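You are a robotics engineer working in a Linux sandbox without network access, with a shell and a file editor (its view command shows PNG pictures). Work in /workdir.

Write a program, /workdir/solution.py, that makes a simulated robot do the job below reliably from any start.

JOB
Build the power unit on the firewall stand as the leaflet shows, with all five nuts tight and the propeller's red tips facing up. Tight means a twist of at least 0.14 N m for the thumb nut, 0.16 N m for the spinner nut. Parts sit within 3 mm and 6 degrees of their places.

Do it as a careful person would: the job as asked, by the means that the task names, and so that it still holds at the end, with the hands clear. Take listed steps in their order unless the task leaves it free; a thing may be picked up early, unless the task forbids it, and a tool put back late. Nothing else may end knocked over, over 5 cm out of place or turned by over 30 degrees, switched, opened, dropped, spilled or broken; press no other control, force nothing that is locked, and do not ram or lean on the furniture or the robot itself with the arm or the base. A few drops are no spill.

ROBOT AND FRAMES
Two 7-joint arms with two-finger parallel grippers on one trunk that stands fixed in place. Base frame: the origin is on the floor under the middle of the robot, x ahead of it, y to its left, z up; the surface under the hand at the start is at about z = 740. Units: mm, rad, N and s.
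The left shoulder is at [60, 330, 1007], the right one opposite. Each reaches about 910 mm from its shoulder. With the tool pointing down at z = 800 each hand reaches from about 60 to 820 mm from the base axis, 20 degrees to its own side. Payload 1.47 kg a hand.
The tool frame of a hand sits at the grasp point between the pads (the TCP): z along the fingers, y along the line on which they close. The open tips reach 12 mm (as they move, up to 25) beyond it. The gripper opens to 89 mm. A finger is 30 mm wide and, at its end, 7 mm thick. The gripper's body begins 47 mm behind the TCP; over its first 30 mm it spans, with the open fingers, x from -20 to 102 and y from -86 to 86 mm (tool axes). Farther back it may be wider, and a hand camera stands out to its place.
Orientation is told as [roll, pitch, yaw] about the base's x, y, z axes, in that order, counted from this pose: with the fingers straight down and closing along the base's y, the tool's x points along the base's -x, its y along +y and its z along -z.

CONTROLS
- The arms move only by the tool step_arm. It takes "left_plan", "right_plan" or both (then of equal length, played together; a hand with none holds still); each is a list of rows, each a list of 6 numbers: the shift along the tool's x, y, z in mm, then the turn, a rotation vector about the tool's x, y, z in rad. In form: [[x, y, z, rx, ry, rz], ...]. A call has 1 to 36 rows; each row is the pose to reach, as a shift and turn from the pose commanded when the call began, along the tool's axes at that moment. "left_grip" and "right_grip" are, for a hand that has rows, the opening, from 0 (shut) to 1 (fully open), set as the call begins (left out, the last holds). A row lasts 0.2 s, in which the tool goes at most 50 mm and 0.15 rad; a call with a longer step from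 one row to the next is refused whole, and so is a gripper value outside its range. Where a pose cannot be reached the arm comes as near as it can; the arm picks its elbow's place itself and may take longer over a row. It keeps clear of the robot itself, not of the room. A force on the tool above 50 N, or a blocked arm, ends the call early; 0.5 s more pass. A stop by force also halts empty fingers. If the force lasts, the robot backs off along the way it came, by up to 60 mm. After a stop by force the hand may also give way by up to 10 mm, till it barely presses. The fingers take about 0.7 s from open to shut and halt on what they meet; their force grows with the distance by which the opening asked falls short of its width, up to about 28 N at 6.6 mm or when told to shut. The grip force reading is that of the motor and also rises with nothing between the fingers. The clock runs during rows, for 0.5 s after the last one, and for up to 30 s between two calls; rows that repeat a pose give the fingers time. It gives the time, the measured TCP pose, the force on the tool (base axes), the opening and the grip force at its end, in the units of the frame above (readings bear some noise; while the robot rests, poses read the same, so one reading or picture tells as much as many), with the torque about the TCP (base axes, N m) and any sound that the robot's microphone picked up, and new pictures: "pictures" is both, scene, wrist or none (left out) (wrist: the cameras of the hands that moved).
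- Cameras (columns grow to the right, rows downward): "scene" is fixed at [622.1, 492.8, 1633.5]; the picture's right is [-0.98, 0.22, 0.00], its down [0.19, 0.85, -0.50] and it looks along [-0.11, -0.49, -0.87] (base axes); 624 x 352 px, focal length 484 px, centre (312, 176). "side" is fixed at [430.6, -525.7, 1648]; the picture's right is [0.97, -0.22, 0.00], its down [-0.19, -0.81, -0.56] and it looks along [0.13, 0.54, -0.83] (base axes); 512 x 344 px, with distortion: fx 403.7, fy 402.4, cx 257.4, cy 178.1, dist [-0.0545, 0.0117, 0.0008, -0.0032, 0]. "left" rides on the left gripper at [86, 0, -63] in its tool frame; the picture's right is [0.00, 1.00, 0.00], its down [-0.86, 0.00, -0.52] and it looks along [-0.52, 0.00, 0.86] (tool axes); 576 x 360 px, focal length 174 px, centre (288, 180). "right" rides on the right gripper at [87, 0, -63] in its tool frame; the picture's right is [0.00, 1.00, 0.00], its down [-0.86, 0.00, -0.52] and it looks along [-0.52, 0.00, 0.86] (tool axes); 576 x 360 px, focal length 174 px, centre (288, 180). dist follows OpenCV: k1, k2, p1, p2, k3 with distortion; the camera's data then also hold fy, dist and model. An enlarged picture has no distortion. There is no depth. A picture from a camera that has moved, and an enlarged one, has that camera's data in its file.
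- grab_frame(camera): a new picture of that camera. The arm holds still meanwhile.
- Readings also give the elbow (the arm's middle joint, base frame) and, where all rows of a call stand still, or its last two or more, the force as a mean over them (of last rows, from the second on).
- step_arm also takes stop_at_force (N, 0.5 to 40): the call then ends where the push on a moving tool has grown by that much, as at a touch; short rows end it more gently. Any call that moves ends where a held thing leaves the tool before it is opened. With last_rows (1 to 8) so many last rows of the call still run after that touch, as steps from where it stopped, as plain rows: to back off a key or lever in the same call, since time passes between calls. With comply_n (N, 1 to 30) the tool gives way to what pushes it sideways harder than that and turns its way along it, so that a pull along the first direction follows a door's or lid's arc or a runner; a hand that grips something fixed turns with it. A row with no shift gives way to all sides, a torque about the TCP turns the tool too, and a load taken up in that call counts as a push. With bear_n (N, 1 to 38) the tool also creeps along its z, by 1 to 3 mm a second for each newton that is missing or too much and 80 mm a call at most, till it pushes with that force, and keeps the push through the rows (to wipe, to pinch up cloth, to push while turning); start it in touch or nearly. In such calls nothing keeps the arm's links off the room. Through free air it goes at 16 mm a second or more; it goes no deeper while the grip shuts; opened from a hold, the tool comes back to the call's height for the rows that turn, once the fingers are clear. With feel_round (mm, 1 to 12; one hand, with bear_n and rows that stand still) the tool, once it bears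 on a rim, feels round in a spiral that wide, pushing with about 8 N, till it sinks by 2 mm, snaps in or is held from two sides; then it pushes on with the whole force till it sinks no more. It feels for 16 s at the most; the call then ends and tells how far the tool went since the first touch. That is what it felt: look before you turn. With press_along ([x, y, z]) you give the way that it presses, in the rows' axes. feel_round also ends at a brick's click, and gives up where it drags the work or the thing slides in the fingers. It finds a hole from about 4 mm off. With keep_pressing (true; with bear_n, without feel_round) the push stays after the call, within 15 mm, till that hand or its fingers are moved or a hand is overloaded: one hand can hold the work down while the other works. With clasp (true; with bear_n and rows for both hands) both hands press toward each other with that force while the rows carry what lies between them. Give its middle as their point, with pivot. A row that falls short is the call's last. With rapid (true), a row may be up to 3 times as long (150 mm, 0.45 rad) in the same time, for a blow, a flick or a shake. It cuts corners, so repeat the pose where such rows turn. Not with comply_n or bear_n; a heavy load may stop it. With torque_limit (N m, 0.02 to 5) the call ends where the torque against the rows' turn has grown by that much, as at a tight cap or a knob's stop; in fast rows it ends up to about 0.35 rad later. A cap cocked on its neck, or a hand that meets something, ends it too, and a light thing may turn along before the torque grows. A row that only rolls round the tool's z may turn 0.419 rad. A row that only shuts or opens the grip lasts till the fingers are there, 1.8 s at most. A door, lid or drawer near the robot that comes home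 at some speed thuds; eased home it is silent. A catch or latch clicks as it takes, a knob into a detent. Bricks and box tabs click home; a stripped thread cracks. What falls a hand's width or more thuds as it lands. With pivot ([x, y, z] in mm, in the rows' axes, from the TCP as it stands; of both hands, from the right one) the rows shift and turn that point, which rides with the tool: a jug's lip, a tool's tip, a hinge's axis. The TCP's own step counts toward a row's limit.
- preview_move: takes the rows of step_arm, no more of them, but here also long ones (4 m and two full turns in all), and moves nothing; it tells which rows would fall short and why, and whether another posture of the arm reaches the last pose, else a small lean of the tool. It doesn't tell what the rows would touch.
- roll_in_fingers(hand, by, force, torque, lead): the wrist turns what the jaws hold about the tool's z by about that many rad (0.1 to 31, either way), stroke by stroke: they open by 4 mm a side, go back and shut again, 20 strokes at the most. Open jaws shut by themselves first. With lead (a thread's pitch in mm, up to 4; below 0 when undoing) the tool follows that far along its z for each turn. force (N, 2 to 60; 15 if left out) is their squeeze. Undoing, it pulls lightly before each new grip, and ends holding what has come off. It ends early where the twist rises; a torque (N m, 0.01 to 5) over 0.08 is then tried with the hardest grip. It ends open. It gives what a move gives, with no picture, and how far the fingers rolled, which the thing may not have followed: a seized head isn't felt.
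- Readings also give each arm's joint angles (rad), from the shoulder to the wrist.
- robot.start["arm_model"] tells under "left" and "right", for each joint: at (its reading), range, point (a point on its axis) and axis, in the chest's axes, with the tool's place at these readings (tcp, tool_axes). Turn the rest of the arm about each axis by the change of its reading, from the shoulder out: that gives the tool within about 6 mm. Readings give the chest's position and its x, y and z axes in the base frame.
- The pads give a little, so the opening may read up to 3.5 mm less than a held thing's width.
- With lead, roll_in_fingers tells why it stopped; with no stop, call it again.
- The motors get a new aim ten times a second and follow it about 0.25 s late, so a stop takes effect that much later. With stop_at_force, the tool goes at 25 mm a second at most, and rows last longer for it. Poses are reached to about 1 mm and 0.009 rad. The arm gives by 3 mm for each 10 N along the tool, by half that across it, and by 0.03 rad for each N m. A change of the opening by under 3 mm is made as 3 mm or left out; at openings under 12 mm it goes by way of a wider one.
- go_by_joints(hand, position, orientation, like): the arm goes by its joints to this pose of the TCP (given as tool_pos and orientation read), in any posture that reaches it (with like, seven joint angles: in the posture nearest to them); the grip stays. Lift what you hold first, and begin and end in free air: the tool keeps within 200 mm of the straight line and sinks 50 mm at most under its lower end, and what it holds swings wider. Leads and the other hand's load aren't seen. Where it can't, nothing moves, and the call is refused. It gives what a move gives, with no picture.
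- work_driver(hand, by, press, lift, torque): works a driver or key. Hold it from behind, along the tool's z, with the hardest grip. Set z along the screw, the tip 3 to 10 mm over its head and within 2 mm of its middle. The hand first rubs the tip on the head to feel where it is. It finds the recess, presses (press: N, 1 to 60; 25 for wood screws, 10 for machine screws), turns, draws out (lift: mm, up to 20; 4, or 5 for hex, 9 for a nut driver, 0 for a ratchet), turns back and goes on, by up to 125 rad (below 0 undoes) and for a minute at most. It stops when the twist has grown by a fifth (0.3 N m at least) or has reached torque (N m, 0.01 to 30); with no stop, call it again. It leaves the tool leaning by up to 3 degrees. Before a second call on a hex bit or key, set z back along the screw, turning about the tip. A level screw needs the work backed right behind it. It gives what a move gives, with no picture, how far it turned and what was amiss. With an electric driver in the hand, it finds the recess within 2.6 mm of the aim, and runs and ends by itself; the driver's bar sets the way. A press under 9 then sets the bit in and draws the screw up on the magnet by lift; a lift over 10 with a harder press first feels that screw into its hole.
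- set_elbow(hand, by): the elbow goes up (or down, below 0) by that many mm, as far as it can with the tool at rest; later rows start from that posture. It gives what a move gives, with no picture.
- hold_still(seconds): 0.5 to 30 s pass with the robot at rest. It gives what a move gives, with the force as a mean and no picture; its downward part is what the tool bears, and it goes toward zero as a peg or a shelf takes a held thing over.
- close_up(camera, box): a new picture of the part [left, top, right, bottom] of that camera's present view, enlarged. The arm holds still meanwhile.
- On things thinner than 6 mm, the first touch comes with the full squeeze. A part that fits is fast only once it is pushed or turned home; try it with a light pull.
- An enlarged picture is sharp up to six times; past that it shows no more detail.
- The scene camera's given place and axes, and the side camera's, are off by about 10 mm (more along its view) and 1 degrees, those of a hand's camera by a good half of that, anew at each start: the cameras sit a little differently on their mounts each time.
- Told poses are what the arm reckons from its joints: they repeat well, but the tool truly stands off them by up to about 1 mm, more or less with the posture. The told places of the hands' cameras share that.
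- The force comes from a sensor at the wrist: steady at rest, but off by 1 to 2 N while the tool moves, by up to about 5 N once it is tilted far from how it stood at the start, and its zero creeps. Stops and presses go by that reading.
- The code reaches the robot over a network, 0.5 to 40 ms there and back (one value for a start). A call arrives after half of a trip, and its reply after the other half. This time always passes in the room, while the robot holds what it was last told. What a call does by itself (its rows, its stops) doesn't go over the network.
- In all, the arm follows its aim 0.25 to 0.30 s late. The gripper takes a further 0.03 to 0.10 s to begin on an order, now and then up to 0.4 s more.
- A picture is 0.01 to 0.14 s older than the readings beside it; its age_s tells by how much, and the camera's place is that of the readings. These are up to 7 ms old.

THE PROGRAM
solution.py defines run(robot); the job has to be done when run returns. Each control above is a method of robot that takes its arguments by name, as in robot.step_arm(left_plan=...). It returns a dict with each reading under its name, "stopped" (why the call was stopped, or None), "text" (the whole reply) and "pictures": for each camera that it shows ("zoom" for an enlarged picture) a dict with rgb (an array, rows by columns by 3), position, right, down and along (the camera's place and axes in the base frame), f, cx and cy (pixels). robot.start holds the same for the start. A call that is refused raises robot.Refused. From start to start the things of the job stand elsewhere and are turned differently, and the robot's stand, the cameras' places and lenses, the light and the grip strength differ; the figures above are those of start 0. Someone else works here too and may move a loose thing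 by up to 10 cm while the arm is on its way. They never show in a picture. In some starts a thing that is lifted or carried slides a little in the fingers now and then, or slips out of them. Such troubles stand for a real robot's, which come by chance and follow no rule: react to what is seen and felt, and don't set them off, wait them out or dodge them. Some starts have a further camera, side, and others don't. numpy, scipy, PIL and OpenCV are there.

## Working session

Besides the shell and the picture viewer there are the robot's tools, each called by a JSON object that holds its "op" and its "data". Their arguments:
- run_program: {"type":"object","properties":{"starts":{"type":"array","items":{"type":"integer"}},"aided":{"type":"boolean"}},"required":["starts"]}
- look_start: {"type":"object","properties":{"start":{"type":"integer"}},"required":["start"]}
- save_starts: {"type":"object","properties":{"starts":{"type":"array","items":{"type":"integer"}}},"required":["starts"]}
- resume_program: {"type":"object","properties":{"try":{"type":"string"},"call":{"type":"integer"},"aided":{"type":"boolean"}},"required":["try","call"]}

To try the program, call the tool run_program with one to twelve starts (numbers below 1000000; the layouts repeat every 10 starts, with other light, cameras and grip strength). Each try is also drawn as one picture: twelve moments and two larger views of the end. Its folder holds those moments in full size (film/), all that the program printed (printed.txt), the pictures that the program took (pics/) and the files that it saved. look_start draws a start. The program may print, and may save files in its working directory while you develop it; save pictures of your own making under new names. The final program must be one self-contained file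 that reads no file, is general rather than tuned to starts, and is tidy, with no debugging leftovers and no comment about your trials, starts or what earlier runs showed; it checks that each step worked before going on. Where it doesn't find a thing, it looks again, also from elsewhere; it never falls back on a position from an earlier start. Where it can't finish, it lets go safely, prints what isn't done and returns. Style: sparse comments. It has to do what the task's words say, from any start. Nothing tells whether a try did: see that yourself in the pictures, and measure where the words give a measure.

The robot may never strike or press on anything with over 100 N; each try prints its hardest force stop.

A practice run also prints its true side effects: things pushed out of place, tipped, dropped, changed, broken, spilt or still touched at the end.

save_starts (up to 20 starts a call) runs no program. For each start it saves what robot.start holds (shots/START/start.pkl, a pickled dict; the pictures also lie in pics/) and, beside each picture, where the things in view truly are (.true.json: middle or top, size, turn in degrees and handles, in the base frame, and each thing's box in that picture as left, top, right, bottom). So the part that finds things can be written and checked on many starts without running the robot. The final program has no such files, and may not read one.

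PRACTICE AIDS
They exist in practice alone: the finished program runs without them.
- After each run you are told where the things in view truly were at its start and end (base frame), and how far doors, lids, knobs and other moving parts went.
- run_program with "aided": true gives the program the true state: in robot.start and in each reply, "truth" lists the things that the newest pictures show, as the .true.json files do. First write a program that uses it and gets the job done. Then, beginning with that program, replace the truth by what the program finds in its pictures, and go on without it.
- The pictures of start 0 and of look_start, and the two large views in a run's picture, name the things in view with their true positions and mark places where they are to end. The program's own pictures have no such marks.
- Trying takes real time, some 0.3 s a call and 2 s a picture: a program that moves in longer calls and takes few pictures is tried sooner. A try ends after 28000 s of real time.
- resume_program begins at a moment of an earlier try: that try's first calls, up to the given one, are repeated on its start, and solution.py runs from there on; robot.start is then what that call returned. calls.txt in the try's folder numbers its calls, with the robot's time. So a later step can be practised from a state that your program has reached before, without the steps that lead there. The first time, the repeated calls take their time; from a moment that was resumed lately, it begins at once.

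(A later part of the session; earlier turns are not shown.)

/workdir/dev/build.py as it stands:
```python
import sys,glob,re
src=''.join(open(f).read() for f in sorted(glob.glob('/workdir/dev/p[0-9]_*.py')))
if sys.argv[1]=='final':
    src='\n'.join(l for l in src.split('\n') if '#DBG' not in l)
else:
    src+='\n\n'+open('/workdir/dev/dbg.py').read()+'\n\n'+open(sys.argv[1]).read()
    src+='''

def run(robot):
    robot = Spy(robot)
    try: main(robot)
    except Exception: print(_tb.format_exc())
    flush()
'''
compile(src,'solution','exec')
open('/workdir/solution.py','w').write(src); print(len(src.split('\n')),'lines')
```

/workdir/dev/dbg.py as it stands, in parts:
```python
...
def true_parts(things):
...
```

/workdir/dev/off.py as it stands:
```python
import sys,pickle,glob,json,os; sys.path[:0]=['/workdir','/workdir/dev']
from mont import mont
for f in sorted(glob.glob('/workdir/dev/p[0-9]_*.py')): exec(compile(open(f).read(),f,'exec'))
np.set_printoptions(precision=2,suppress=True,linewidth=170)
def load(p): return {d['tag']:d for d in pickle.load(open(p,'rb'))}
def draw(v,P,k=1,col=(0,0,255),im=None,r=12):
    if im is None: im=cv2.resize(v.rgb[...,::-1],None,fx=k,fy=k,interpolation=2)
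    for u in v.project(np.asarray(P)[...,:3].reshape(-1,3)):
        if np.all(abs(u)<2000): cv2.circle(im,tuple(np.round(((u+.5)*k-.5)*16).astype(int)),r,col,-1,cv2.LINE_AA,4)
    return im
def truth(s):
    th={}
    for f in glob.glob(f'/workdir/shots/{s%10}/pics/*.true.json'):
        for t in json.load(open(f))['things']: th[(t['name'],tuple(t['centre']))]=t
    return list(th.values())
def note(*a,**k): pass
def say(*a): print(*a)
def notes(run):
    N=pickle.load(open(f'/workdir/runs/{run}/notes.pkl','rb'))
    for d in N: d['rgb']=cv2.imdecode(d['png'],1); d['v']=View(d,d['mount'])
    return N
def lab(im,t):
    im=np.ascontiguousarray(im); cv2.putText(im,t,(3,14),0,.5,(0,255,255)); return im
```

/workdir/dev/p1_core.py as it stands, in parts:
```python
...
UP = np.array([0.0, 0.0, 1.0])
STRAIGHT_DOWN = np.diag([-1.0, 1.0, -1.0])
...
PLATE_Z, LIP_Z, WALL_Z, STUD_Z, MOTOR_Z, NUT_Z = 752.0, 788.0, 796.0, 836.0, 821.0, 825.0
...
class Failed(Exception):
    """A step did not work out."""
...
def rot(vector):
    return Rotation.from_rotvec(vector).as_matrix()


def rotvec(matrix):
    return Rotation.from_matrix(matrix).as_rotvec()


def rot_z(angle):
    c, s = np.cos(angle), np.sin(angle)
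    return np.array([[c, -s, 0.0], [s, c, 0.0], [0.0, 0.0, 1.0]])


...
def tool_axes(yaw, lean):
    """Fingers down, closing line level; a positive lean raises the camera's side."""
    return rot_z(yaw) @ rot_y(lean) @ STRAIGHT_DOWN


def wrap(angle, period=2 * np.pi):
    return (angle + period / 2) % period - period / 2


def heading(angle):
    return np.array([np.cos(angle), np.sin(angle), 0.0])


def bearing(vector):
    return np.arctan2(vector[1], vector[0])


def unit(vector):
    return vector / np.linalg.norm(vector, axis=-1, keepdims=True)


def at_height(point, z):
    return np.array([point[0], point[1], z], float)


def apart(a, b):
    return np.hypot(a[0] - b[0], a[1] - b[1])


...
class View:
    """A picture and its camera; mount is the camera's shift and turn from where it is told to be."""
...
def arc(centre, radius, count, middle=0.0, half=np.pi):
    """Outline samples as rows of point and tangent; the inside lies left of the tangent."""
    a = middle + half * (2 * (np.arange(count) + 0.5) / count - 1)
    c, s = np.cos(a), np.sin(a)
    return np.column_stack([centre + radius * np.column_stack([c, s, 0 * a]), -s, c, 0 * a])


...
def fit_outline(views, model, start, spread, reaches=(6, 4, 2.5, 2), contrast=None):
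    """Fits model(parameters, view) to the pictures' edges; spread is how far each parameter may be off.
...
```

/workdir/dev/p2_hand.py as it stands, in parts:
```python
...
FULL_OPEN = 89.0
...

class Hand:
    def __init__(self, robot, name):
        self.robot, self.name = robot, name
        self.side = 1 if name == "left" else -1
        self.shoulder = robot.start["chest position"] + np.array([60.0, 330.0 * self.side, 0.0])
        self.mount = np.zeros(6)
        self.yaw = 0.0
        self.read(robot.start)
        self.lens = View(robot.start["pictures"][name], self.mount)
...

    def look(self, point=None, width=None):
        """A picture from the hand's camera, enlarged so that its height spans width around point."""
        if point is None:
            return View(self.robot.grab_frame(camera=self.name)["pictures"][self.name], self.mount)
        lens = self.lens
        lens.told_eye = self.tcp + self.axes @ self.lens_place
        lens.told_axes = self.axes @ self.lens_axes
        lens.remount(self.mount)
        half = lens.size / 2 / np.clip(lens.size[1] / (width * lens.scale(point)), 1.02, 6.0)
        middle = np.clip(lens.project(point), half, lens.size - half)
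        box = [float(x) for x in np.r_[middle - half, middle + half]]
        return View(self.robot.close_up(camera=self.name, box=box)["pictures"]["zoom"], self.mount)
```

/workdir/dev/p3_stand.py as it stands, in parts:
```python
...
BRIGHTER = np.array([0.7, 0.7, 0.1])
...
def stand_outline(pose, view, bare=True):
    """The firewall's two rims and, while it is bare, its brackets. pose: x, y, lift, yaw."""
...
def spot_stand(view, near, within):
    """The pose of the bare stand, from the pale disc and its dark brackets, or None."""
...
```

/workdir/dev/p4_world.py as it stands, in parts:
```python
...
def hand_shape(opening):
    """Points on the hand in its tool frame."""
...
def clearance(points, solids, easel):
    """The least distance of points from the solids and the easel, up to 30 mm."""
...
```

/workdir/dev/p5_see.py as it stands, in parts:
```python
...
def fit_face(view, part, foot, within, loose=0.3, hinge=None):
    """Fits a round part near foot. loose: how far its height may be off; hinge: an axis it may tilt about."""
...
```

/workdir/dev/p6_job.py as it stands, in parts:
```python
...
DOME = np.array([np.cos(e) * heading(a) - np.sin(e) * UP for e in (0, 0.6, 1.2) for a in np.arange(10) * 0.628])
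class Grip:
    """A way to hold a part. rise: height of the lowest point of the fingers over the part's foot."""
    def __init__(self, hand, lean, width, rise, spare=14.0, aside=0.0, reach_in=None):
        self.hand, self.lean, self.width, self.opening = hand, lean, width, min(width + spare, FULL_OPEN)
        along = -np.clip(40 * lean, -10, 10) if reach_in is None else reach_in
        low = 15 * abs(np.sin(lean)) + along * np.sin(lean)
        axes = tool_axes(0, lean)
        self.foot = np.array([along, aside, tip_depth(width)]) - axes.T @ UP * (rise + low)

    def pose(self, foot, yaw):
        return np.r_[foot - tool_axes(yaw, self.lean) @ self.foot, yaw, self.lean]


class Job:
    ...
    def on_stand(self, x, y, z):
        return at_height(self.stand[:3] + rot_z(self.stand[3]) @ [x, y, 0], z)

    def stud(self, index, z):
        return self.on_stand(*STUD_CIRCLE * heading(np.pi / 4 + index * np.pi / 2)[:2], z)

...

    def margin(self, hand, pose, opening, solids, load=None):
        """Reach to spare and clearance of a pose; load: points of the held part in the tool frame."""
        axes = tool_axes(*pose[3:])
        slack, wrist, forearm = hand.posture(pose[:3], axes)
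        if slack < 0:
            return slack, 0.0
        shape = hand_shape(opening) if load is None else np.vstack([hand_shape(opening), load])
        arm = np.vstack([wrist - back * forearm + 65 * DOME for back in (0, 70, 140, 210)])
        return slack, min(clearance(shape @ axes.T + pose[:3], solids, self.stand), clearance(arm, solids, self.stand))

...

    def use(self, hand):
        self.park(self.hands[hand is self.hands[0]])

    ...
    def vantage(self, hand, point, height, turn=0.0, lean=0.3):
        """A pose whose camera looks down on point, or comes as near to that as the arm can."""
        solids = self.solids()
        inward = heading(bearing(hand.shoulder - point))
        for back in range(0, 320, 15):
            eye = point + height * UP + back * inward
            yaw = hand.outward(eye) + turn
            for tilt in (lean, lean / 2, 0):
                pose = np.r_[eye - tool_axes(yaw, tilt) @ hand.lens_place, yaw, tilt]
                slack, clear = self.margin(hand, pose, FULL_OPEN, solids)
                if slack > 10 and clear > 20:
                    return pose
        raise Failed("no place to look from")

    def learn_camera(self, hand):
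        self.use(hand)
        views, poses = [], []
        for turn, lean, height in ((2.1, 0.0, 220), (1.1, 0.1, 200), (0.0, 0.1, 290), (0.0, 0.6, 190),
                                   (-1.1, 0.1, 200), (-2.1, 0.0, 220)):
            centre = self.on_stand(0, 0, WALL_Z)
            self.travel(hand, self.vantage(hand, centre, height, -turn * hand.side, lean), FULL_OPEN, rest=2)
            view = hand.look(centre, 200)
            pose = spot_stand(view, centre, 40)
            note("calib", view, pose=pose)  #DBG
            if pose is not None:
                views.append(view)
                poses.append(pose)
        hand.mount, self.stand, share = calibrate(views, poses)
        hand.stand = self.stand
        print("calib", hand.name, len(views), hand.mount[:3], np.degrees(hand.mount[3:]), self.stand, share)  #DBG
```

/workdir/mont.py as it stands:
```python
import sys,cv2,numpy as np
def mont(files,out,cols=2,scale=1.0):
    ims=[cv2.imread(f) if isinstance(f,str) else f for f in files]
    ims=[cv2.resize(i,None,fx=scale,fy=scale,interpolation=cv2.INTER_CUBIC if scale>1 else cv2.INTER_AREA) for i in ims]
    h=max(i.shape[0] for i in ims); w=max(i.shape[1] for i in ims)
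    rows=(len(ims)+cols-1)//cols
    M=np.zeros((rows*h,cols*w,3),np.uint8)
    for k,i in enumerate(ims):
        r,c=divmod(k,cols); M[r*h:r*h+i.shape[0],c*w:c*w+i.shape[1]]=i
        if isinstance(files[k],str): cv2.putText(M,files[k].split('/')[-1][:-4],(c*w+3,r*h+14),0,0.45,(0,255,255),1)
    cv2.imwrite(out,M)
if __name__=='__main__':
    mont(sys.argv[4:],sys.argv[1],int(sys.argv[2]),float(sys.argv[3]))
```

View /workdir/start0/pics/000_scene.png

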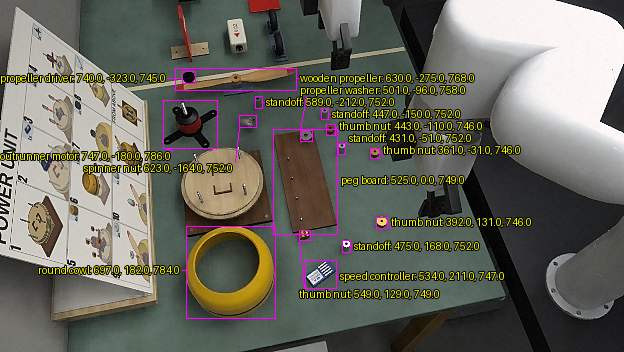

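```bash
cd /workdir; ls runs runs/007*; python3 - <<'E'
import pickle,numpy as np
np.set_printoptions(precision=3,suppress=True,linewidth=170)
for s in range(20):
    d=pickle.load(open(f'shots/{s}/start.pkl','rb'))
    print(s,list(d['pictures']),d['chest position'],d['left_tool_pos'],d['left_joint angles'],d['right_tool_pos'],d['right_joint angles'])
d=pickle.load(open(f'shots/0/start.pkl','rb'))
print(d.keys())
import json
print(d['arm_model'])
E
```

```text
runs:
002_start0
003_start4
004_start2
005_start2
005_start6
005_start7
006_start0
007_start0
007_start6

runs/007_start0:
calls.pkl
calls.txt
film
film.png
notes.pkl
pics
printed.txt
solution.py

runs/007_start6:
calls.pkl
calls.txt
film
film.png
notes.pkl
pics
printed.txt
solution.py
0 ['scene', 'right', 'left', 'side'] [0.0, -0.0, 1007.1] [410.4, 213.6, 1084.6] [1.482, -0.642, -0.826, 2.044, -0.457, 1.567, -2.374] [452.3, -97.6, 1026.6] [0.532, -0.077, 0.003, 1.955, -0.002, 1.262, -2.608]
1 ['scene', 'right', 'left', 'side'] [-0.0, 0.0, 1007.0] [410.9, 212.8, 1080.3] [0.649, -0.38, -0.264, 2.079, -0.098, 1.435, -2.723] [426.4, -179.0, 1056.2] [1.454, -0.478, -0.855, 2.061, -0.36, 1.417, -2.426]
2 ['scene', 'right', 'left', 'side'] [-0.0, 0.0, 1007.1] [330.7, 209.2, 1119.9] [0.887, -0.63, -0.302, 2.128, -0.176, 1.621, -2.51] [367.0, -136.1, 1103.4] [1.014, -0.412, -0.349, 2.023, -0.136, 1.51, -2.44]
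3 ['scene', 'right', 'left', 'side'] [0.0, -0.0, 1006.9] [433.1, 163.0, 1023.0] [1.457, -0.398, -0.888, 2.112, -0.318, 1.302, -2.443] [428.4, -176.1, 1056.2] [1.461, -0.466, -0.86, 2.054, -0.351, 1.412, -2.428]
4 ['scene', 'right', 'left', 'side'] [-0.0, 0.0, 1007.0] [414.0, 207.6, 1042.3] [1.461, -0.625, -0.862, 2.154, -0.466, 1.442, -2.374] [442.3, -135.8, 1045.6] [1.049, -0.201, -0.525, 1.998, -0.103, 1.318, -2.585]
5 ['scene', 'right', 'left', 'side'] [0.0, -0.1, 1007.0] [407.0, 220.5, 1098.6] [0.637, -0.396, -0.258, 2.039, -0.099, 1.491, -2.737] [368.9, -131.2, 1106.7] [1.016, -0.394, -0.346, 2.002, -0.131, 1.513, -2.44]
6 ['scene', 'right', 'left', 'side'] [0.1, -0.1, 1007.0] [398.0, 236.3, 1039.1] [1.321, -0.688, -0.782, 2.229, -0.468, 1.454, -2.416] [445.3, -123.7, 1032.2] [0.831, -0.148, -0.316, 2.007, -0.047, 1.278, -2.609]
7 ['scene', 'right', 'left', 'side'] [0.0, 0.0, 1007.0] [406.7, 220.2, 1082.7] [0.641, -0.403, -0.265, 2.089, -0.103, 1.443, -2.733] [370.7, -127.3, 1105.2] [1.023, -0.382, -0.349, 1.998, -0.129, 1.506, -2.436]
8 ['scene', 'right', 'left', 'side'] [-0.0, -0.1, 1006.8] [349.0, 178.5, 1117.1] [1.059, -0.553, -0.4, 2.07, -0.208, 1.59, -2.429] [369.5, -127.1, 1109.9] [1.014, -0.38, -0.34, 1.983, -0.126, 1.52, -2.44]
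9 ['scene', 'right', 'left', 'side'] [-0.0, -0.1, 1007.0] [446.8, 120.0, 1041.9] [0.913, -0.143, -0.387, 1.97, -0.056, 1.306, -2.597] [378.9, -264.5, 1091.9] [1.292, -0.773, -0.7, 2.131, -0.468, 1.644, -2.429]
10 ['scene', 'right', 'left', 'side'] [0.0, 0.1, 1007.3] [387.4, 252.8, 1125.7] [1.484, -0.78, -0.75, 1.984, -0.513, 1.758, -2.346] [376.6, -106.3, 1094.7] [0.99, -0.319, -0.309, 1.981, -0.094, 1.468, -2.436]
11 ['scene', 'right', 'left', 'side'] [0.0, -0.1, 1007.1] [397.7, 236.7, 1112.3] [0.616, -0.436, -0.262, 2.03, -0.11, 1.536, -2.758] [369.2, -130.6, 1124.4] [1.056, -0.386, -0.372, 1.939, -0.136, 1.564, -2.431]
12 ['scene', 'right', 'left', 'side'] [0.1, 0.0, 1006.8] [422.0, 189.9, 1063.7] [1.026, -0.37, -0.545, 2.073, -0.192, 1.393, -2.595] [382.7, -83.3, 1083.8] [0.81, -0.248, -0.134, 1.963, -0.033, 1.424, -2.457]
13 ['scene', 'right', 'left', 'side'] [-0.0, -0.1, 1007.0] [418.5, 197.5, 1086.1] [0.661, -0.337, -0.253, 2.026, -0.084, 1.442, -2.709] [408.2, -218.2, 1052.3] [1.367, -0.621, -0.796, 2.157, -0.433, 1.457, -2.417]
14 ['scene', 'right', 'left', 'side'] [0.1, -0.1, 1007.0] [420.4, 194.5, 1043.4] [1.133, -0.415, -0.644, 2.138, -0.25, 1.347, -2.553] [430.2, -170.8, 1055.6] [1.461, -0.44, -0.862, 2.042, -0.333, 1.405, -2.436]
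15 ['scene', 'right', 'left', 'side'] [-0.1, 0.0, 1007.0] [360.7, 152.5, 1084.1] [1.075, -0.487, -0.412, 2.122, -0.188, 1.473, -2.417] [354.3, -166.3, 1121.6] [1.129, -0.524, -0.438, 2.028, -0.215, 1.593, -2.403]
16 ['scene', 'right', 'left', 'side'] [-0.0, 0.0, 1007.0] [406.3, 221.1, 1090.7] [0.642, -0.398, -0.265, 2.059, -0.103, 1.475, -2.735] [370.9, -125.8, 1084.3] [1.056, -0.394, -0.38, 2.061, -0.143, 1.45, -2.423]
17 ['scene', 'right', 'left', 'side'] [0.2, -0.2, 1007.1] [426.2, 181.0, 1078.3] [0.677, -0.293, -0.246, 2.012, -0.072, 1.414, -2.688] [425.2, -182.3, 1063.0] [1.445, -0.487, -0.843, 2.047, -0.36, 1.44, -2.428]
18 ['scene', 'right', 'left', 'side'] [0.0, -0.1, 1006.9] [365.9, 139.5, 1116.8] [1.045, -0.417, -0.37, 1.986, -0.148, 1.548, -2.433] [427.5, -176.7, 1039.4] [1.431, -0.452, -0.855, 2.1, -0.346, 1.365, -2.438]
19 ['scene', 'right', 'left', 'side'] [0.1, 0.0, 1007.0] [443.6, 131.9, 1042.8] [0.918, -0.176, -0.405, 1.997, -0.07, 1.307, -2.604] [364.5, -285.3, 1099.2] [1.285, -0.859, -0.675, 2.143, -0.497, 1.714, -2.417]
dict_keys(['stopped', 'text', 'time_s', 'left_tool_pos', 'left_orientation', 'left_force', 'left_ft_torque', 'left_opening', 'left_grip_force', 'left_joint angles', 'left_elbow', 'right_tool_pos', 'right_orientation', 'right_force', 'right_ft_torque', 'right_opening', 'right_grip_force', 'right_joint angles', 'right_elbow', 'chest position', 'chest axes', 'pictures', 'arm_model'])
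{'left': {'at': [1.48178, -0.64158, -0.82589, 2.04413, -0.45728, 1.56713, -2.37382], 'range': [[-3.05433, 3.05433], [-2.02458, 2.05949], [-3.05433, 3.05433], [-0.05236, 3.15905], [-3.05433, 3.05433], [-1.65806, 3.10669], [-3.05433, 3.05433]], 'point': [[60.0, 330.0, 0.0], [60.0, 330.0, 0.0], [44.4, 504.6, 234.7], [85.4, 479.7, 256.0], [355.5, 265.9, 324.2], [355.5, 265.9, 324.2], [410.3, 213.3, 227.2]], 'axis': [[0.0, 0.0, -1.0], [0.996, 0.0888, 0.0], [0.0532, -0.5961, -0.8012], [0.6229, 0.6469, -0.4399], [-0.7189, 0.6951, 0.0041], [0.6951, 0.7189, 0.0017], [-0.0009, -0.0015, 1.0]], 'slides': [False, False, False, False, False, False, False], 'tcp': [410.4, 213.5, 77.4], 'tool_axes': [[-1.0, 0.0008, -0.0009], [0.0008, 1.0, 0.0015], [0.0009, 0.0015, -1.0]]}, 'right': {'at': [0.53215, -0.07662, 0.00279, 1.95494, -0.00105, 1.26257, -2.60787], 'range': [[-3.05433, 3.05433], [-2.02458, 2.05949], [-3.05433, 3.05433], [-0.05236, 3.15905], [-3.05433, 3.05433], [-1.65806, 3.10669], [-3.05433, 3.05433]], 'point': [[60.0, -330.0, 0.0], [60.0, -330.0, 0.0], [40.7, -341.4, 292.1], [85.7, -314.7, 296.2], [386.7, -136.3, 266.3], [386.7, -136.3, 266.3], [452.2, -97.6, 169.4]], 'axis': [[0.0, 0.0, 1.0], [-0.5074, 0.8617, 0.0], [-0.0659, -0.0388, 0.9971], [-0.5098, 0.8603, -0.0002], [0.82, 0.4858, -0.3027], [-0.5101, 0.8601, -0.0011], [0.0012, -0.0006, -1.0]], 'slides': [False, False, False, False, False, False, False], 'tcp': [452.4, -97.7, 19.6], 'tool_axes': [[-1.0, -0.0015, -0.0012], [-0.0015, 1.0, -0.0006], [0.0012, -0.0006, -1.0]]}}
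```

```bash
cd /workdir; python3 - <<'E'
import pickle,numpy as np
np.set_printoptions(precision=2,suppress=True,linewidth=200)
for r in ['007_start0','007_start6']:
    C=pickle.load(open(f'runs/{r}/calls.pkl','rb'))
    print(r)
    for n,k,o in C:
        if n=='step_arm':
            h='left' if 'left_plan' in k else 'right'
            print(h,k[h+'_plan'][0],o['time_s'],np.array(o[h+'_tool_pos']),np.array(o[h+'_orientation']),np.array(o[h+'_joint angles']),np.array(o[h+'_elbow']))
E
cat runs/007_start0/printed.txt | head -30; grep -c . runs/006_start0/calls.txt; head -20 runs/006_start0/calls.txt
```

```text
007_start0
right 8 3.1 [ 390.  -389.6 1027.7] [ 0.    0.   -1.02] [ 0.15 -0.51 -0.27  2.33 -0.13  1.31 -2.17] [ -36.1 -357.8 1287. ]
left 10 5.8 [679.   82.5 954.3] [ 0.   -0.    0.55] [ 3.06 -0.97 -2.1   0.95 -0.79  1.56 -1.9 ] [ 320.1  305.8 1149.8]
left 10 8.4 [686.8  74.3 925. ] [0.   0.1  1.55] [ 3.   -1.01 -2.09  1.02 -0.75  1.43 -0.92] [ 326.1  322.  1140. ]
left 11 11.3 [ 614.4   33.3 1015.7] [0.   0.11 2.65] [ 2.96 -0.68 -2.1   1.29 -0.61  1.38  0.32] [ 269.1  322.  1219.1]
left 5 12.9 [628.1  26.7 900.8] [0.   0.3  2.65] [ 2.83 -0.71 -2.13  1.69 -0.81  0.85  0.48] [ 276.1  353.  1209.9]
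left 11 15.0 [620.8 -29.7 919.1] [ 0.    0.15 -2.81] [ 3.06 -1.25 -1.56  1.2  -1.43  1.67  1.44] [ 342.1  300.9 1097.8]
007_start6
right 8 2.3 [ 389.1 -390.8 1026.4] [ 0.   -0.   -1.02] [ 0.4  -0.56 -0.46  2.33 -0.25  1.33 -2.06] [ -38.1 -395.9 1280. ]
travel: poor way -3.4941562235176775 [ 410.4  213.6 1084.6    0.     0. ] [678.87  82.42 953.7    0.55   0.  ]
travel: short time_s: 15.0
left_tool_pos: [620.8, -29.7, 919.1]
left_orientation: [0.0, 0.152, -2.813]
left_force: [-0.4, 0.2, -0.2]
left_ft_torque: [-0.04, -0.06, -0.01]
left_opening: 88.8
left_grip_force: 0.1
left_joint angles: [3.06, -1.255, -1.564, 1.196, -1.429, 1.674, 1.443]
left_elbow: [342.1, 300.9, 1097.8]
left hand out of reach, approached as far as the arm can: row 7 (row 7: joint 1 at its end (1 is at the shoulder); short by 3.0 mm and 0.035 rad)
right_tool_pos: [390.3, -389.4, 1027.4]
right_orientation: [0.004, 0.0, -1.018]
right_force: [0.0, -0.1, 0.0]
right_ft_torque: [0.01, 0.0, 0.0]
right_opening: 88.8
right_grip_force: 0.0
right_joint angles: [0.148, -0.511, -0.265, 2.328, -0.131, 1.309, -2.175]
right_elbow: [-36.1, -357.8, 1287.0]
left joints allow a turn about the tool's z of: [4.363, -1.571]
chest position: [0.1, -0.0, 1007.1]
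chest axes: [[1.0, 0.0001, 0.0], [-0.0001, 1.0, 0.0], [0.0, 0.0, 1.0]] [619.01 -49.58 925.42   3.75   0.1 ]
Traceback (most recent call last):
  File "solution.py", line 794, in run
    try: main(robot)
         ~~~~^^^^^^^
  File "solution.py", line 759, in main
    for h in job.hands[::-1]: job.learn_camera(h)
                              ~~~~~~~~~~~~~~~~^^^
  File "solution.py", line 673, in learn_camera
90
1 1.4 s step_arm
2 3.0 s step_arm
3 3.0 s grab_frame
4 3.0 s close_up
5 3.0 s close_up
6 5.0 s step_arm
7 5.0 s grab_frame
8 5.0 s close_up
9 5.0 s close_up
10 6.9 s step_arm
11 6.9 s grab_frame
12 6.9 s close_up
13 8.9 s step_arm
14 8.9 s grab_frame
15 8.9 s close_up
16 8.9 s close_up
17 10.8 s step_arm
18 10.8 s grab_frame
19 10.9 s close_up
20 12.8 s step_arm
```

```bash
cd /workdir/dev; cat > t_fk.py <<'E'
from off import *
st=pickle.load(open('/workdir/runs/../shots/0/start.pkl','rb'))
class Arm:
    def __init__(s,st,name):
        m=st['arm_model'][name]; c=np.array(st['chest position'])
        s.at=np.array(m['at']); s.P=np.array(m['point'])+c; s.A=unit(np.array(m['axis'])); s.tcp=np.array(m['tcp'])+c; s.R=Rotation.from_matrix(np.array(m['tool_axes']).T).as_matrix(); s.range=np.array(m['range'])
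    def fk(s,q):
        Rs=Rotation.from_rotvec(s.A*(q-s.at)[:,None]).as_matrix()
        R=np.eye(3); t=np.zeros(3); P=[];A=[]
        for i in range(7):
            P.append(R@s.P[i]+t); A.append(R@s.A[i])
            t=t+R@(s.P[i]-Rs[i]@s.P[i]); R=R@Rs[i]
        return R@s.tcp+t,R@s.R,np.array(P),np.array(A)
    def follow(s,q,p,R,n=4,w=1000.):
        for _ in range(n):
            t,r,P,A=s.fk(q)
            J=np.vstack([np.cross(A,t-P).T/w,A.T]); e=np.r_[(p-t)/w,rotvec(R@r.T)]
            q=q+J.T@np.linalg.solve(J@J.T+1e-5*np.eye(6),e)
        return q
for r in ['007_start0']:
    C=pickle.load(open(f'/workdir/runs/{r}/calls.pkl','rb'))
    prev={h:st for h in('left','right')}
    for n,k,o in C:
        if n=='step_arm':
            h='left' if 'left_plan' in k else 'right'
            a=Arm(st,h); b=prev[h]; q=np.array(b[h+'_joint angles'])
            p0,p1=np.array(b[h+'_tool_pos']),np.array(o[h+'_tool_pos'])
            R0,R1=[Rotation.from_euler('xyz',x[h+'_orientation']).as_matrix()@STRAIGHT_DOWN for x in (b,o)]
            for t in np.linspace(0,1,40): q=a.follow(q,p0+t*(p1-p0),rot(t*rotvec(R1@R0.T))@R0)
            qq=np.array(o[h+'_joint angles']); f=a.fk(qq)
            print(h,q,qq,f[0]-p1,rotvec(f[1]@R1.T),f[2][3]-o[h+'_elbow']); prev[h]=o
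E
python3 t_fk.py; python3 - <<'E'
import pickle,numpy as np
np.set_printoptions(precision=2,suppress=True,linewidth=200)
L=pickle.load(open('/workdir/runs/006_start0/log.pkl','rb'))
print(L[0].keys())
E
```

```text
right [ 0.14 -0.51 -0.26  2.33 -0.13  1.31 -2.18] [ 0.15 -0.51 -0.27  2.33 -0.13  1.31 -2.17] [-0.06  0.14 -0.46] [-0.  0.  0.] [ 0.1  -0.42  0.49]
left [ 3.11 -0.9  -2.29  0.96 -0.64  1.5  -1.95] [ 3.06 -0.97 -2.1   0.95 -0.79  1.56 -1.9 ] [-0.41  0.16  0.34] [ 0.  0. -0.] [-0.43  0.67  0.85]
left [ 3.03 -0.97 -2.2   1.02 -0.65  1.4  -0.95] [ 3.   -1.01 -2.09  1.02 -0.75  1.43 -0.92] [-0.12  0.02 -0.07] [-0. -0.  0.] [-0.16  0.48  0.54]
left [ 2.98 -0.65 -2.15  1.3  -0.57  1.37  0.3 ] [ 2.96 -0.68 -2.1   1.29 -0.61  1.38  0.32] [0.17 0.36 0.51] [ 0. -0. -0.] [-0.5  -0.13  0.15]
left [ 2.85 -0.7  -2.16  1.69 -0.79  0.84  0.47] [ 2.83 -0.71 -2.13  1.69 -0.81  0.85  0.48] [0.24 0.43 0.14] [-0. -0.  0.] [-0.05 -0.18  0.65]
left [ 3.26 -0.8  -2.36  1.25 -0.7   1.26  1.26] [ 3.06 -1.25 -1.56  1.2  -1.43  1.67  1.44] [-0.47 -0.13  0.01] [ 0.  0. -0.] [-0.36 -0.51  0.59]
dict_keys(['position', 'right', 'down', 'along', 'f', 'cx', 'cy', 'age_s', 'rgb', 'tag', 'hand', 'tp', 'tR', 'q', 'opening'])
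```

```bash
cd /workdir/dev; python3 - <<'E'
import re
s=open('p2_hand.py').read()
a=s.index('class Hand:'); b=s.index('    def look(self')
new='''class Arm:
    """The kinematics of one arm."""

    def __init__(self, start, name):
        model, chest = start["arm_model"][name], np.array(start["chest position"])
        self.side = 1 if name == "left" else -1
        self.home, self.limits = np.array(model["at"]), np.array(model["range"]).T
        self.pivots, self.ways = np.array(model["point"]) + chest, unit(np.array(model["axis"]))
        self.tool = np.array(model["tcp"]) + chest, np.array(model["tool_axes"]).T
        self.shoulder = self.pivots[0]

    def frames(self, joints):
        """The TCP, the tool's axes, and a point on each joint's axis with its direction."""
        axes, origin, pivots, ways = np.eye(3), np.zeros(3), [], []
        for pivot, way, turn in zip(self.pivots, self.ways, rot(self.ways * (joints - self.home)[:, None])):
            pivots.append(axes @ pivot + origin)
            ways.append(axes @ way)
            axes = axes @ turn
            origin = pivots[-1] - axes @ pivot
        return axes @ self.tool[0] + origin, axes @ self.tool[1], np.array(pivots), np.array(ways)

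    def outward(self, point):
        """The yaw at which the camera is on the far side of point and the wrist's roll is centred."""
        return bearing(point - self.shoulder) + self.side * np.pi

    def solve(self, pose, joints=None):
        """The joints for a pose, nearest to those given or else with the elbow up; None if out of reach."""
        free = np.ones(7)
        if joints is None:
            free[2] = 0.0
            turn = wrap(pose[3] - self.outward(pose[:3]))
            joints = np.array([-self.side * bearing(pose[:3] - self.shoulder), 0.1, 0, 1.7, 0, 1.2, self.side * turn])
        for _ in range(40):
            tcp, axes, pivots, ways = self.frames(joints)
            error = np.r_[(pose[:3] - tcp) / 300, rotvec(tool_axes(*pose[3:]) @ axes.T)]
            if np.abs(error).max() < 1e-3:
                return joints
            slopes = np.vstack([np.cross(ways, tcp - pivots).T / 300, ways.T]) * free
            step = slopes.T @ np.linalg.solve(slopes @ slopes.T + 1e-4 * np.eye(6), error)
            joints = np.clip(joints + step * min(1.0, 0.3 / np.abs(step).max()), *self.limits)
        return None

    def posture(self, tcp, axes):
        """With the elbow up: the reach to spare (below 0 if the pose is out of reach), wrist and forearm."""
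        x, z = axes[:, 0], axes[:, 2]
        flange = tcp - 246.7 * z
        forearm = unit(flange - self.shoulder)
        for _ in range(3):
            offset = unit(forearm - (forearm @ z) * z)
            wrist = flange - 76.0 * offset
            span = wrist - self.shoulder
            length = np.linalg.norm(span)
            bend = np.arccos(np.clip((length ** 2 + 351.2 ** 2 - 297.7 ** 2) / (2 * length * 351.2), -1, 1))
            drop = np.arcsin(-span[2] / length) + bend + 0.22
            forearm = heading(bearing(span)) * np.cos(drop) - UP * np.sin(drop)
        pitch = np.arccos(forearm @ z) * np.sign(offset @ span)
        roll = np.arccos(np.clip(offset @ x, -1, 1))
        return min(643.0 - length, length - 200.0, 200 * (pitch - 0.25), 200 * (2.9 - roll)), wrist, forearm


class Hand(Arm):
    """An arm with its gripper and camera. A pose is x, y, z, yaw and lean."""

    def __init__(self, robot, name):
        super().__init__(robot.start, name)
        self.robot, self.name = robot, name
        self.mount = np.zeros(6)
        self.read(robot.start)
        self.lens = View(robot.start["pictures"][name], self.mount)
        self.lens_place = self.axes.T @ (self.lens.told_eye - self.tcp)
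        self.lens_axes = self.axes.T @ self.lens.told_axes

    def read(self, reply):
        self.reply = reply
        self.tcp = np.array(self.reading("tool_pos"), float)
        self.axes = Rotation.from_euler("xyz", self.reading("orientation")).as_matrix() @ STRAIGHT_DOWN
        self.pose = np.r_[self.tcp, bearing(self.axes[:, 1]) - np.pi / 2, np.arctan2(self.axes[2, 0], -self.axes[2, 2])]
        self.joints = np.array(self.reading("joint angles"))
        self.opening = self.reading("opening")
        self.force = np.array(self.reply.get(self.name + "_mean force", self.reading("force")), float)
        self.torque = np.array(self.reading("ft_torque"), float)
        self.stopped = reply["stopped"]

    def reading(self, what):
        return self.reply[f"{self.name}_{what}"]

    def play(self, poses, opening=None, **options):
        options[self.name + "_plan"] = [
            [float(x) for x in np.r_[self.axes.T @ (p[:3] - self.tcp), rotvec(self.axes.T @ tool_axes(*p[3:]))]]
            for p in poses]
        if opening is not None:
            options[self.name + "_grip"] = float(np.clip(opening / FULL_OPEN, 0, 1))
        self.read(self.robot.step_arm(**options))

    def move(self, goal, opening=None, pace=42.0, rest=0, **options):
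        """Goes along a straight line, with yaw and lean changing evenly."""
        way = goal - self.pose
        way[3] = wrap(way[3])
        count = int(np.ceil(max(np.linalg.norm(way[:3]) / pace, np.linalg.norm(way[3:]) / 0.135, 1)))
        poses = [self.pose + way * (i + 1) / count for i in range(count)]
        self.play(poses + poses[-1:] * rest, opening, **options)

    def shift(self, by, opening=None, **options):
        self.move(self.pose + np.r_[by, 0, 0], opening, **options)

    def grip(self, opening):
        self.play([self.pose], opening)

    def swing(self, goal, joints):
        angles = Rotation.from_matrix(tool_axes(*goal[3:]) @ STRAIGHT_DOWN).as_euler("xyz")
        self.read(self.robot.go_by_joints(hand=self.name, position=goal[:3].tolist(),
                                          orientation=angles.tolist(), like=joints.tolist()))

'''
open('p2_hand.py','w').write(s[:a]+new+s[b:])

s=open('p6_job.py').read()
a=s.index('    def margin(self'); b=s.index('    def use(self')
new='''    def room(self, tcp, axes, wrist, forearm, shape, solids):
        arm = np.vstack([wrist - back * forearm + 65 * DOME for back in (0, 70, 140, 210)])
        return min(clearance(shape @ axes.T + tcp, solids, self.stand), clearance(arm, solids, self.stand))

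    def margin(self, hand, pose, shape, solids):
        """Reach to spare and clearance of a pose; shape: points of the hand and its load in the tool frame."""
        axes = tool_axes(*pose[3:])
        slack, wrist, forearm = hand.posture(pose[:3], axes)
        return slack, self.room(pose[:3], axes, wrist, forearm, shape, solids) if slack > 0 else 0.0

    def travel(self, hand, goal, opening=None, load=None):
        """Takes the hand to a pose: straight up, over by its joints and straight down, as low as is clear."""
        start, solids = hand.pose, self.solids()
        shape = hand_shape(hand.opening if opening is None else max(opening, hand.opening))
        shape = shape if load is None else np.vstack([shape, load])

        def exits(pose, joints):
            """Poses in a clear straight line from pose, each with its joints."""
            inward = heading(bearing(hand.shoulder - pose[:3]))
            least = min(self.margin(hand, pose, shape, solids)[1], 12) - 2
            found = [(pose, hand.solve(pose, joints))]
            for way in (UP, UP + 0.4 * inward, UP + 1.2 * inward):
                for length in range(15, 250, 15):
                    out = pose + np.r_[length * way, 0, 0]
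                    slack, clear = self.margin(hand, out, shape, solids)
                    if slack < 0 or clear < least or out[2] > 1060:
                        break
                    if length % 45 == 0:
                        found.append((out, hand.solve(out, joints)))
            return [(out, q) for out, q in found if q is not None]

        def is_clear(first, last):
            count = int(np.abs(last - first).max() / 0.05) + 2
            for t in np.linspace(0, 1, count)[np.argsort(np.arange(count) % 5)]:
                tcp, axes, pivots, ways = hand.frames(first + t * (last - first))
                forearm = unit(pivots[4] - pivots[3])
                if self.room(tcp, axes, pivots[4], forearm, shape, solids) < 20:
                    return False
            return True

        pairs = itertools.product(exits(start, hand.joints), exits(goal, None))
        for (first, joints), (last, like) in sorted(pairs, key=lambda p: p[0][0][2] + p[1][0][2] + apart(
                p[0][0], start) + apart(p[1][0], goal)):
            if is_clear(joints, like):
                break
        else:
            print("travel: none", start, goal)  #DBG
            raise Failed("no clear way for the arm")
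        if first is not start:
            hand.move(first)
        hand.swing(last, like)
        say("swing", hand.name, hand.pose - last, hand.joints - like, np.abs(like - joints).max(), hand.stopped)  #DBG
        if not hand.stopped:
            hand.move(goal, opening, rest=1)
        if hand.stopped or np.linalg.norm(hand.tcp - goal[:3]) > 5:
            print("travel: short", hand.reply["text"], goal)  #DBG
            raise Failed("the arm was held up on its way")

    def park(self, hand):
        place = hand.shoulder + [330, 60 * hand.side, 20]
        if np.linalg.norm(hand.tcp - place) > 10:
            self.travel(hand, np.r_[place, hand.outward(place), 0])

'''
s=s[:a]+new+s[b:]
s=s.replace('self.margin(hand, pose, FULL_OPEN, solids)','self.margin(hand, pose, hand_shape(FULL_OPEN), solids)').replace('FULL_OPEN, rest=2)','FULL_OPEN)')
open('p6_job.py','w').write(s)
E
cat > x1.py <<'E'
def best_yaw(job, grip, foot, solids, lifts, yaws=None, opening=None):
    hand = grip.hand; out = []
    for yaw in (hand.outward(foot) + np.radians(np.arange(-150, 151, 10)) if yaws is None else yaws):
        m = np.min([job.margin(hand, grip.pose(foot + up * UP, yaw), hand_shape(opening or grip.opening), solids[1:] if up == 0 else solids) for up in lifts], axis=0)
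        if m[0] > 5 and m[1] > 1: out.append((min(m[0], 40) / 8 + min(m[1], 10) - 2 * abs(wrap(yaw - hand.outward(foot))), yaw))
    return max(out) if out else (-99, None)

def plan(job, part, target, width, rise, but=(), leans=(0, .2, .35, .5, .7), above=60):
    out = []
    for hand in job.hands:
        for lean in leans:
            g = Grip(hand, lean, width, rise)
            a = best_yaw(job, g, part.foot, job.solids([part]), (0, 20, 50))
            b = best_yaw(job, g, target, job.solids([part, *but]), (0, 20, above))
            out.append((a[0] + b[0] - 6 * lean, len(out), g, a[1], b[1]))
    return max(out)[2:]

def pick(job, part, g, yaw):
    hand = g.hand; job.use(hand)
    job.travel(hand, g.pose(part.foot + 45 * UP, yaw), g.opening)
    if part.hole and part.kind not in ('spinner', 'cowl'):
        top, _, share = fit_face(hand.look(part.foot + part.height * UP, 50), part, part.foot, 6)
        say('seen', part.kind, top - part.height * UP - part.foot, share)
        part.foot = at_height(top, part.foot[2])
    hand.move(g.pose(part.foot + 12 * UP, yaw))
    p = g.pose(part.foot, yaw); hand.move(p, stop_at_force=8)
    say('down', hand.tcp - p[:3], hand.stopped, hand.force)
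    hand.grip(0); say('shut', hand.opening, hand.reading('grip_force'), hand.force, hand.tcp - p[:3])
    g.foot = hand.axes.T @ (part.foot - hand.tcp); g.foot[1] = 0
    job.parts.remove(part)
    hand.shift(50 * UP); say('up', hand.opening, hand.force, hand.stopped)

def main(robot):
    job = Job(robot)
    job.parts = true_parts(robot.start['truth']['things'] if isinstance(robot.start['truth'], dict) else robot.start['truth'])
    ps = [spot_stand(View(robot.start['pictures'][c], np.zeros(6)), [680, -50], 250) for c in ('right', 'scene')]
    job.stand = [p for p in ps if p is not None][0] * [1, 1, 0, 0]
    for h in job.hands[::-1]: job.learn_camera(h)
    errs = [(0, 0), (0.6, 0), (0, 1.2), (1.3, 1.3)]
    for i in range(4):
        target = job.stud(i, WALL_Z)
        part = min((p for p in job.parts if p.kind == 'standoff'), key=lambda p: apart(p.foot, target) + 3 * max(0, p.foot[0] - 750))
        g, y0, y1 = plan(job, part, target, 14, 11, [i]); hand = g.hand
        say('plan', hand.name, g.lean, y0, y1)
        if y0 is None or y1 is None: continue
        pick(job, part, g, y0)
        load = (np.vstack([arc(z * UP, 7, 8)[:, :3] for z in (0, 25)])) @ hand.axes + g.foot
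        job.travel(hand, g.pose(job.stud(i, STUD_Z + 14), y1), load=load)
        foot = hand.tcp + hand.axes @ g.foot
        top, tilt, share = fit_face(hand.look(foot + 25 * UP, 30), part, foot, 4, 1.5, hand.axes[:, 1])
        say('held', hand.axes.T @ (top - 25 * UP - foot), np.degrees(tilt), share)
        v = hand.look(job.on_stand(0, 0, WALL_Z), 190)
        st, share = fit_outline([v], stand_outline, hand.stand, [2, 2, 1, .003], (4, 3, 2, 2), BRIGHTER)
        note('stand', v, pts=stand_outline(st, v)); say('stand', st - hand.stand, share)
        job.stand = st
        err = rot_z(y1) @ [*errs[i], 0]
        hand.shift(job.stud(i, STUD_Z + 3 + st[2]) - (top - 25 * UP) + err, rest=1)
        note('hover', hand.look(job.stud(i, STUD_Z), 50))
        p0 = hand.tcp.copy(); f0 = hand.force
        for k in range(4):
            hand.shift(-2 * UP, stop_at_force=8); say('  in', hand.tcp - p0, hand.force - f0, hand.stopped)
            if hand.stopped: break
        if hand.stopped:
            hand.play([hand.pose] * 3, bear_n=8, feel_round=3, press_along=list(hand.axes.T @ -UP)); say('  feel', hand.tcp - p0, hand.force - f0, hand.stopped, hand.reply['text'].split('\n')[-5:])
        hand.shift((p0[2] - 45 - hand.tcp[2]) * UP, stop_at_force=8); say('  in', hand.tcp - p0, hand.force - f0, hand.stopped)
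        hand.grip(g.opening); hand.shift(50 * UP)
        part.foot = job.stud(i, WALL_Z); job.built.append(part)
    for h in job.hands: job.park(h)
    _pk.dump({k: v for k, v in vars(job).items() if k not in ('robot', 'hands', 'parts', 'built')} | dict(mounts=[h.mount for h in job.hands], stands=[h.stand for h in job.hands]), open('state.pkl', 'wb'))
E
cat > t_ik.py <<'E'
from off import *
import time
st=pickle.load(open('/workdir/shots/0/start.pkl','rb'))
rng=np.random.default_rng(0)
for n in('left','right'):
    a=Arm(st,n); bad=0;N=0;t0=time.time();extra=0
    for i in range(1500):
        p=np.r_[rng.uniform([350,-350,760],[820,330,1000]),rng.uniform(-np.pi,np.pi),rng.uniform(-.6,1.05)]
        sl=a.posture(p[:3],tool_axes(*p[3:]))[0]
        if sl>0:
            q=a.solve(p);N+=1
            if q is None or abs(q[4])>2 or q[5]<0: bad+=1; print(n,p,sl,q) if bad<8 else 0
    print(n,N,bad,(time.time()-t0)/N)
E
python3 t_ik.py; python3 build.py x1.py
```

```text
left [811.46 223.78 861.79   3.01   1.01] 28.619355100404476 [ 0.15  0.83  0.    1.71  0.05 -0.4  -0.04]
left [427.05 118.73 845.35   2.61   0.64] 15.744889105693346 [ 0.5  -0.04  0.    2.88 -0.06 -0.34  0.03]
left [626.09 186.89 798.67  -2.81   0.97] 77.37204961024116 [ 0.38  0.47  0.    2.13 -2.01  0.63  2.54]
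left 794 3 0.0011008521471576067
right [ 775.27 -290.13  826.66    2.91    0.97] 10.976747136987363 [ 0.05  0.73  0.    1.62 -2.15  0.27  2.33]
right [359.86 148.92 800.35  -2.12   0.67] 20.65552169555145 [ 1.01  0.44  0.    2.38 -0.02 -0.36  0.01]
right [ 636.18 -122.76  792.9    -2.84    0.7 ] 16.218438867051365 [ 0.38  0.57  0.    2.21  0.16 -0.34 -0.09]
right [ 811.72 -287.91  781.32   -2.8     0.94] 7.960409927892753 [ 0.08  0.93  0.    1.39  2.02  0.23 -2.19]
right [ 767.41 -274.3   914.96   -2.77    1.05] 12.164513523971776 [ 0.08  0.53  0.    1.71  2.06  0.28 -2.23]
right [527.56 -54.94 878.75  -2.59   0.79] 23.09489160354318 [ 0.5   0.2   0.    2.54 -0.11 -0.39  0.06]
right 757 6 0.0011039186500337668
828 lines
```

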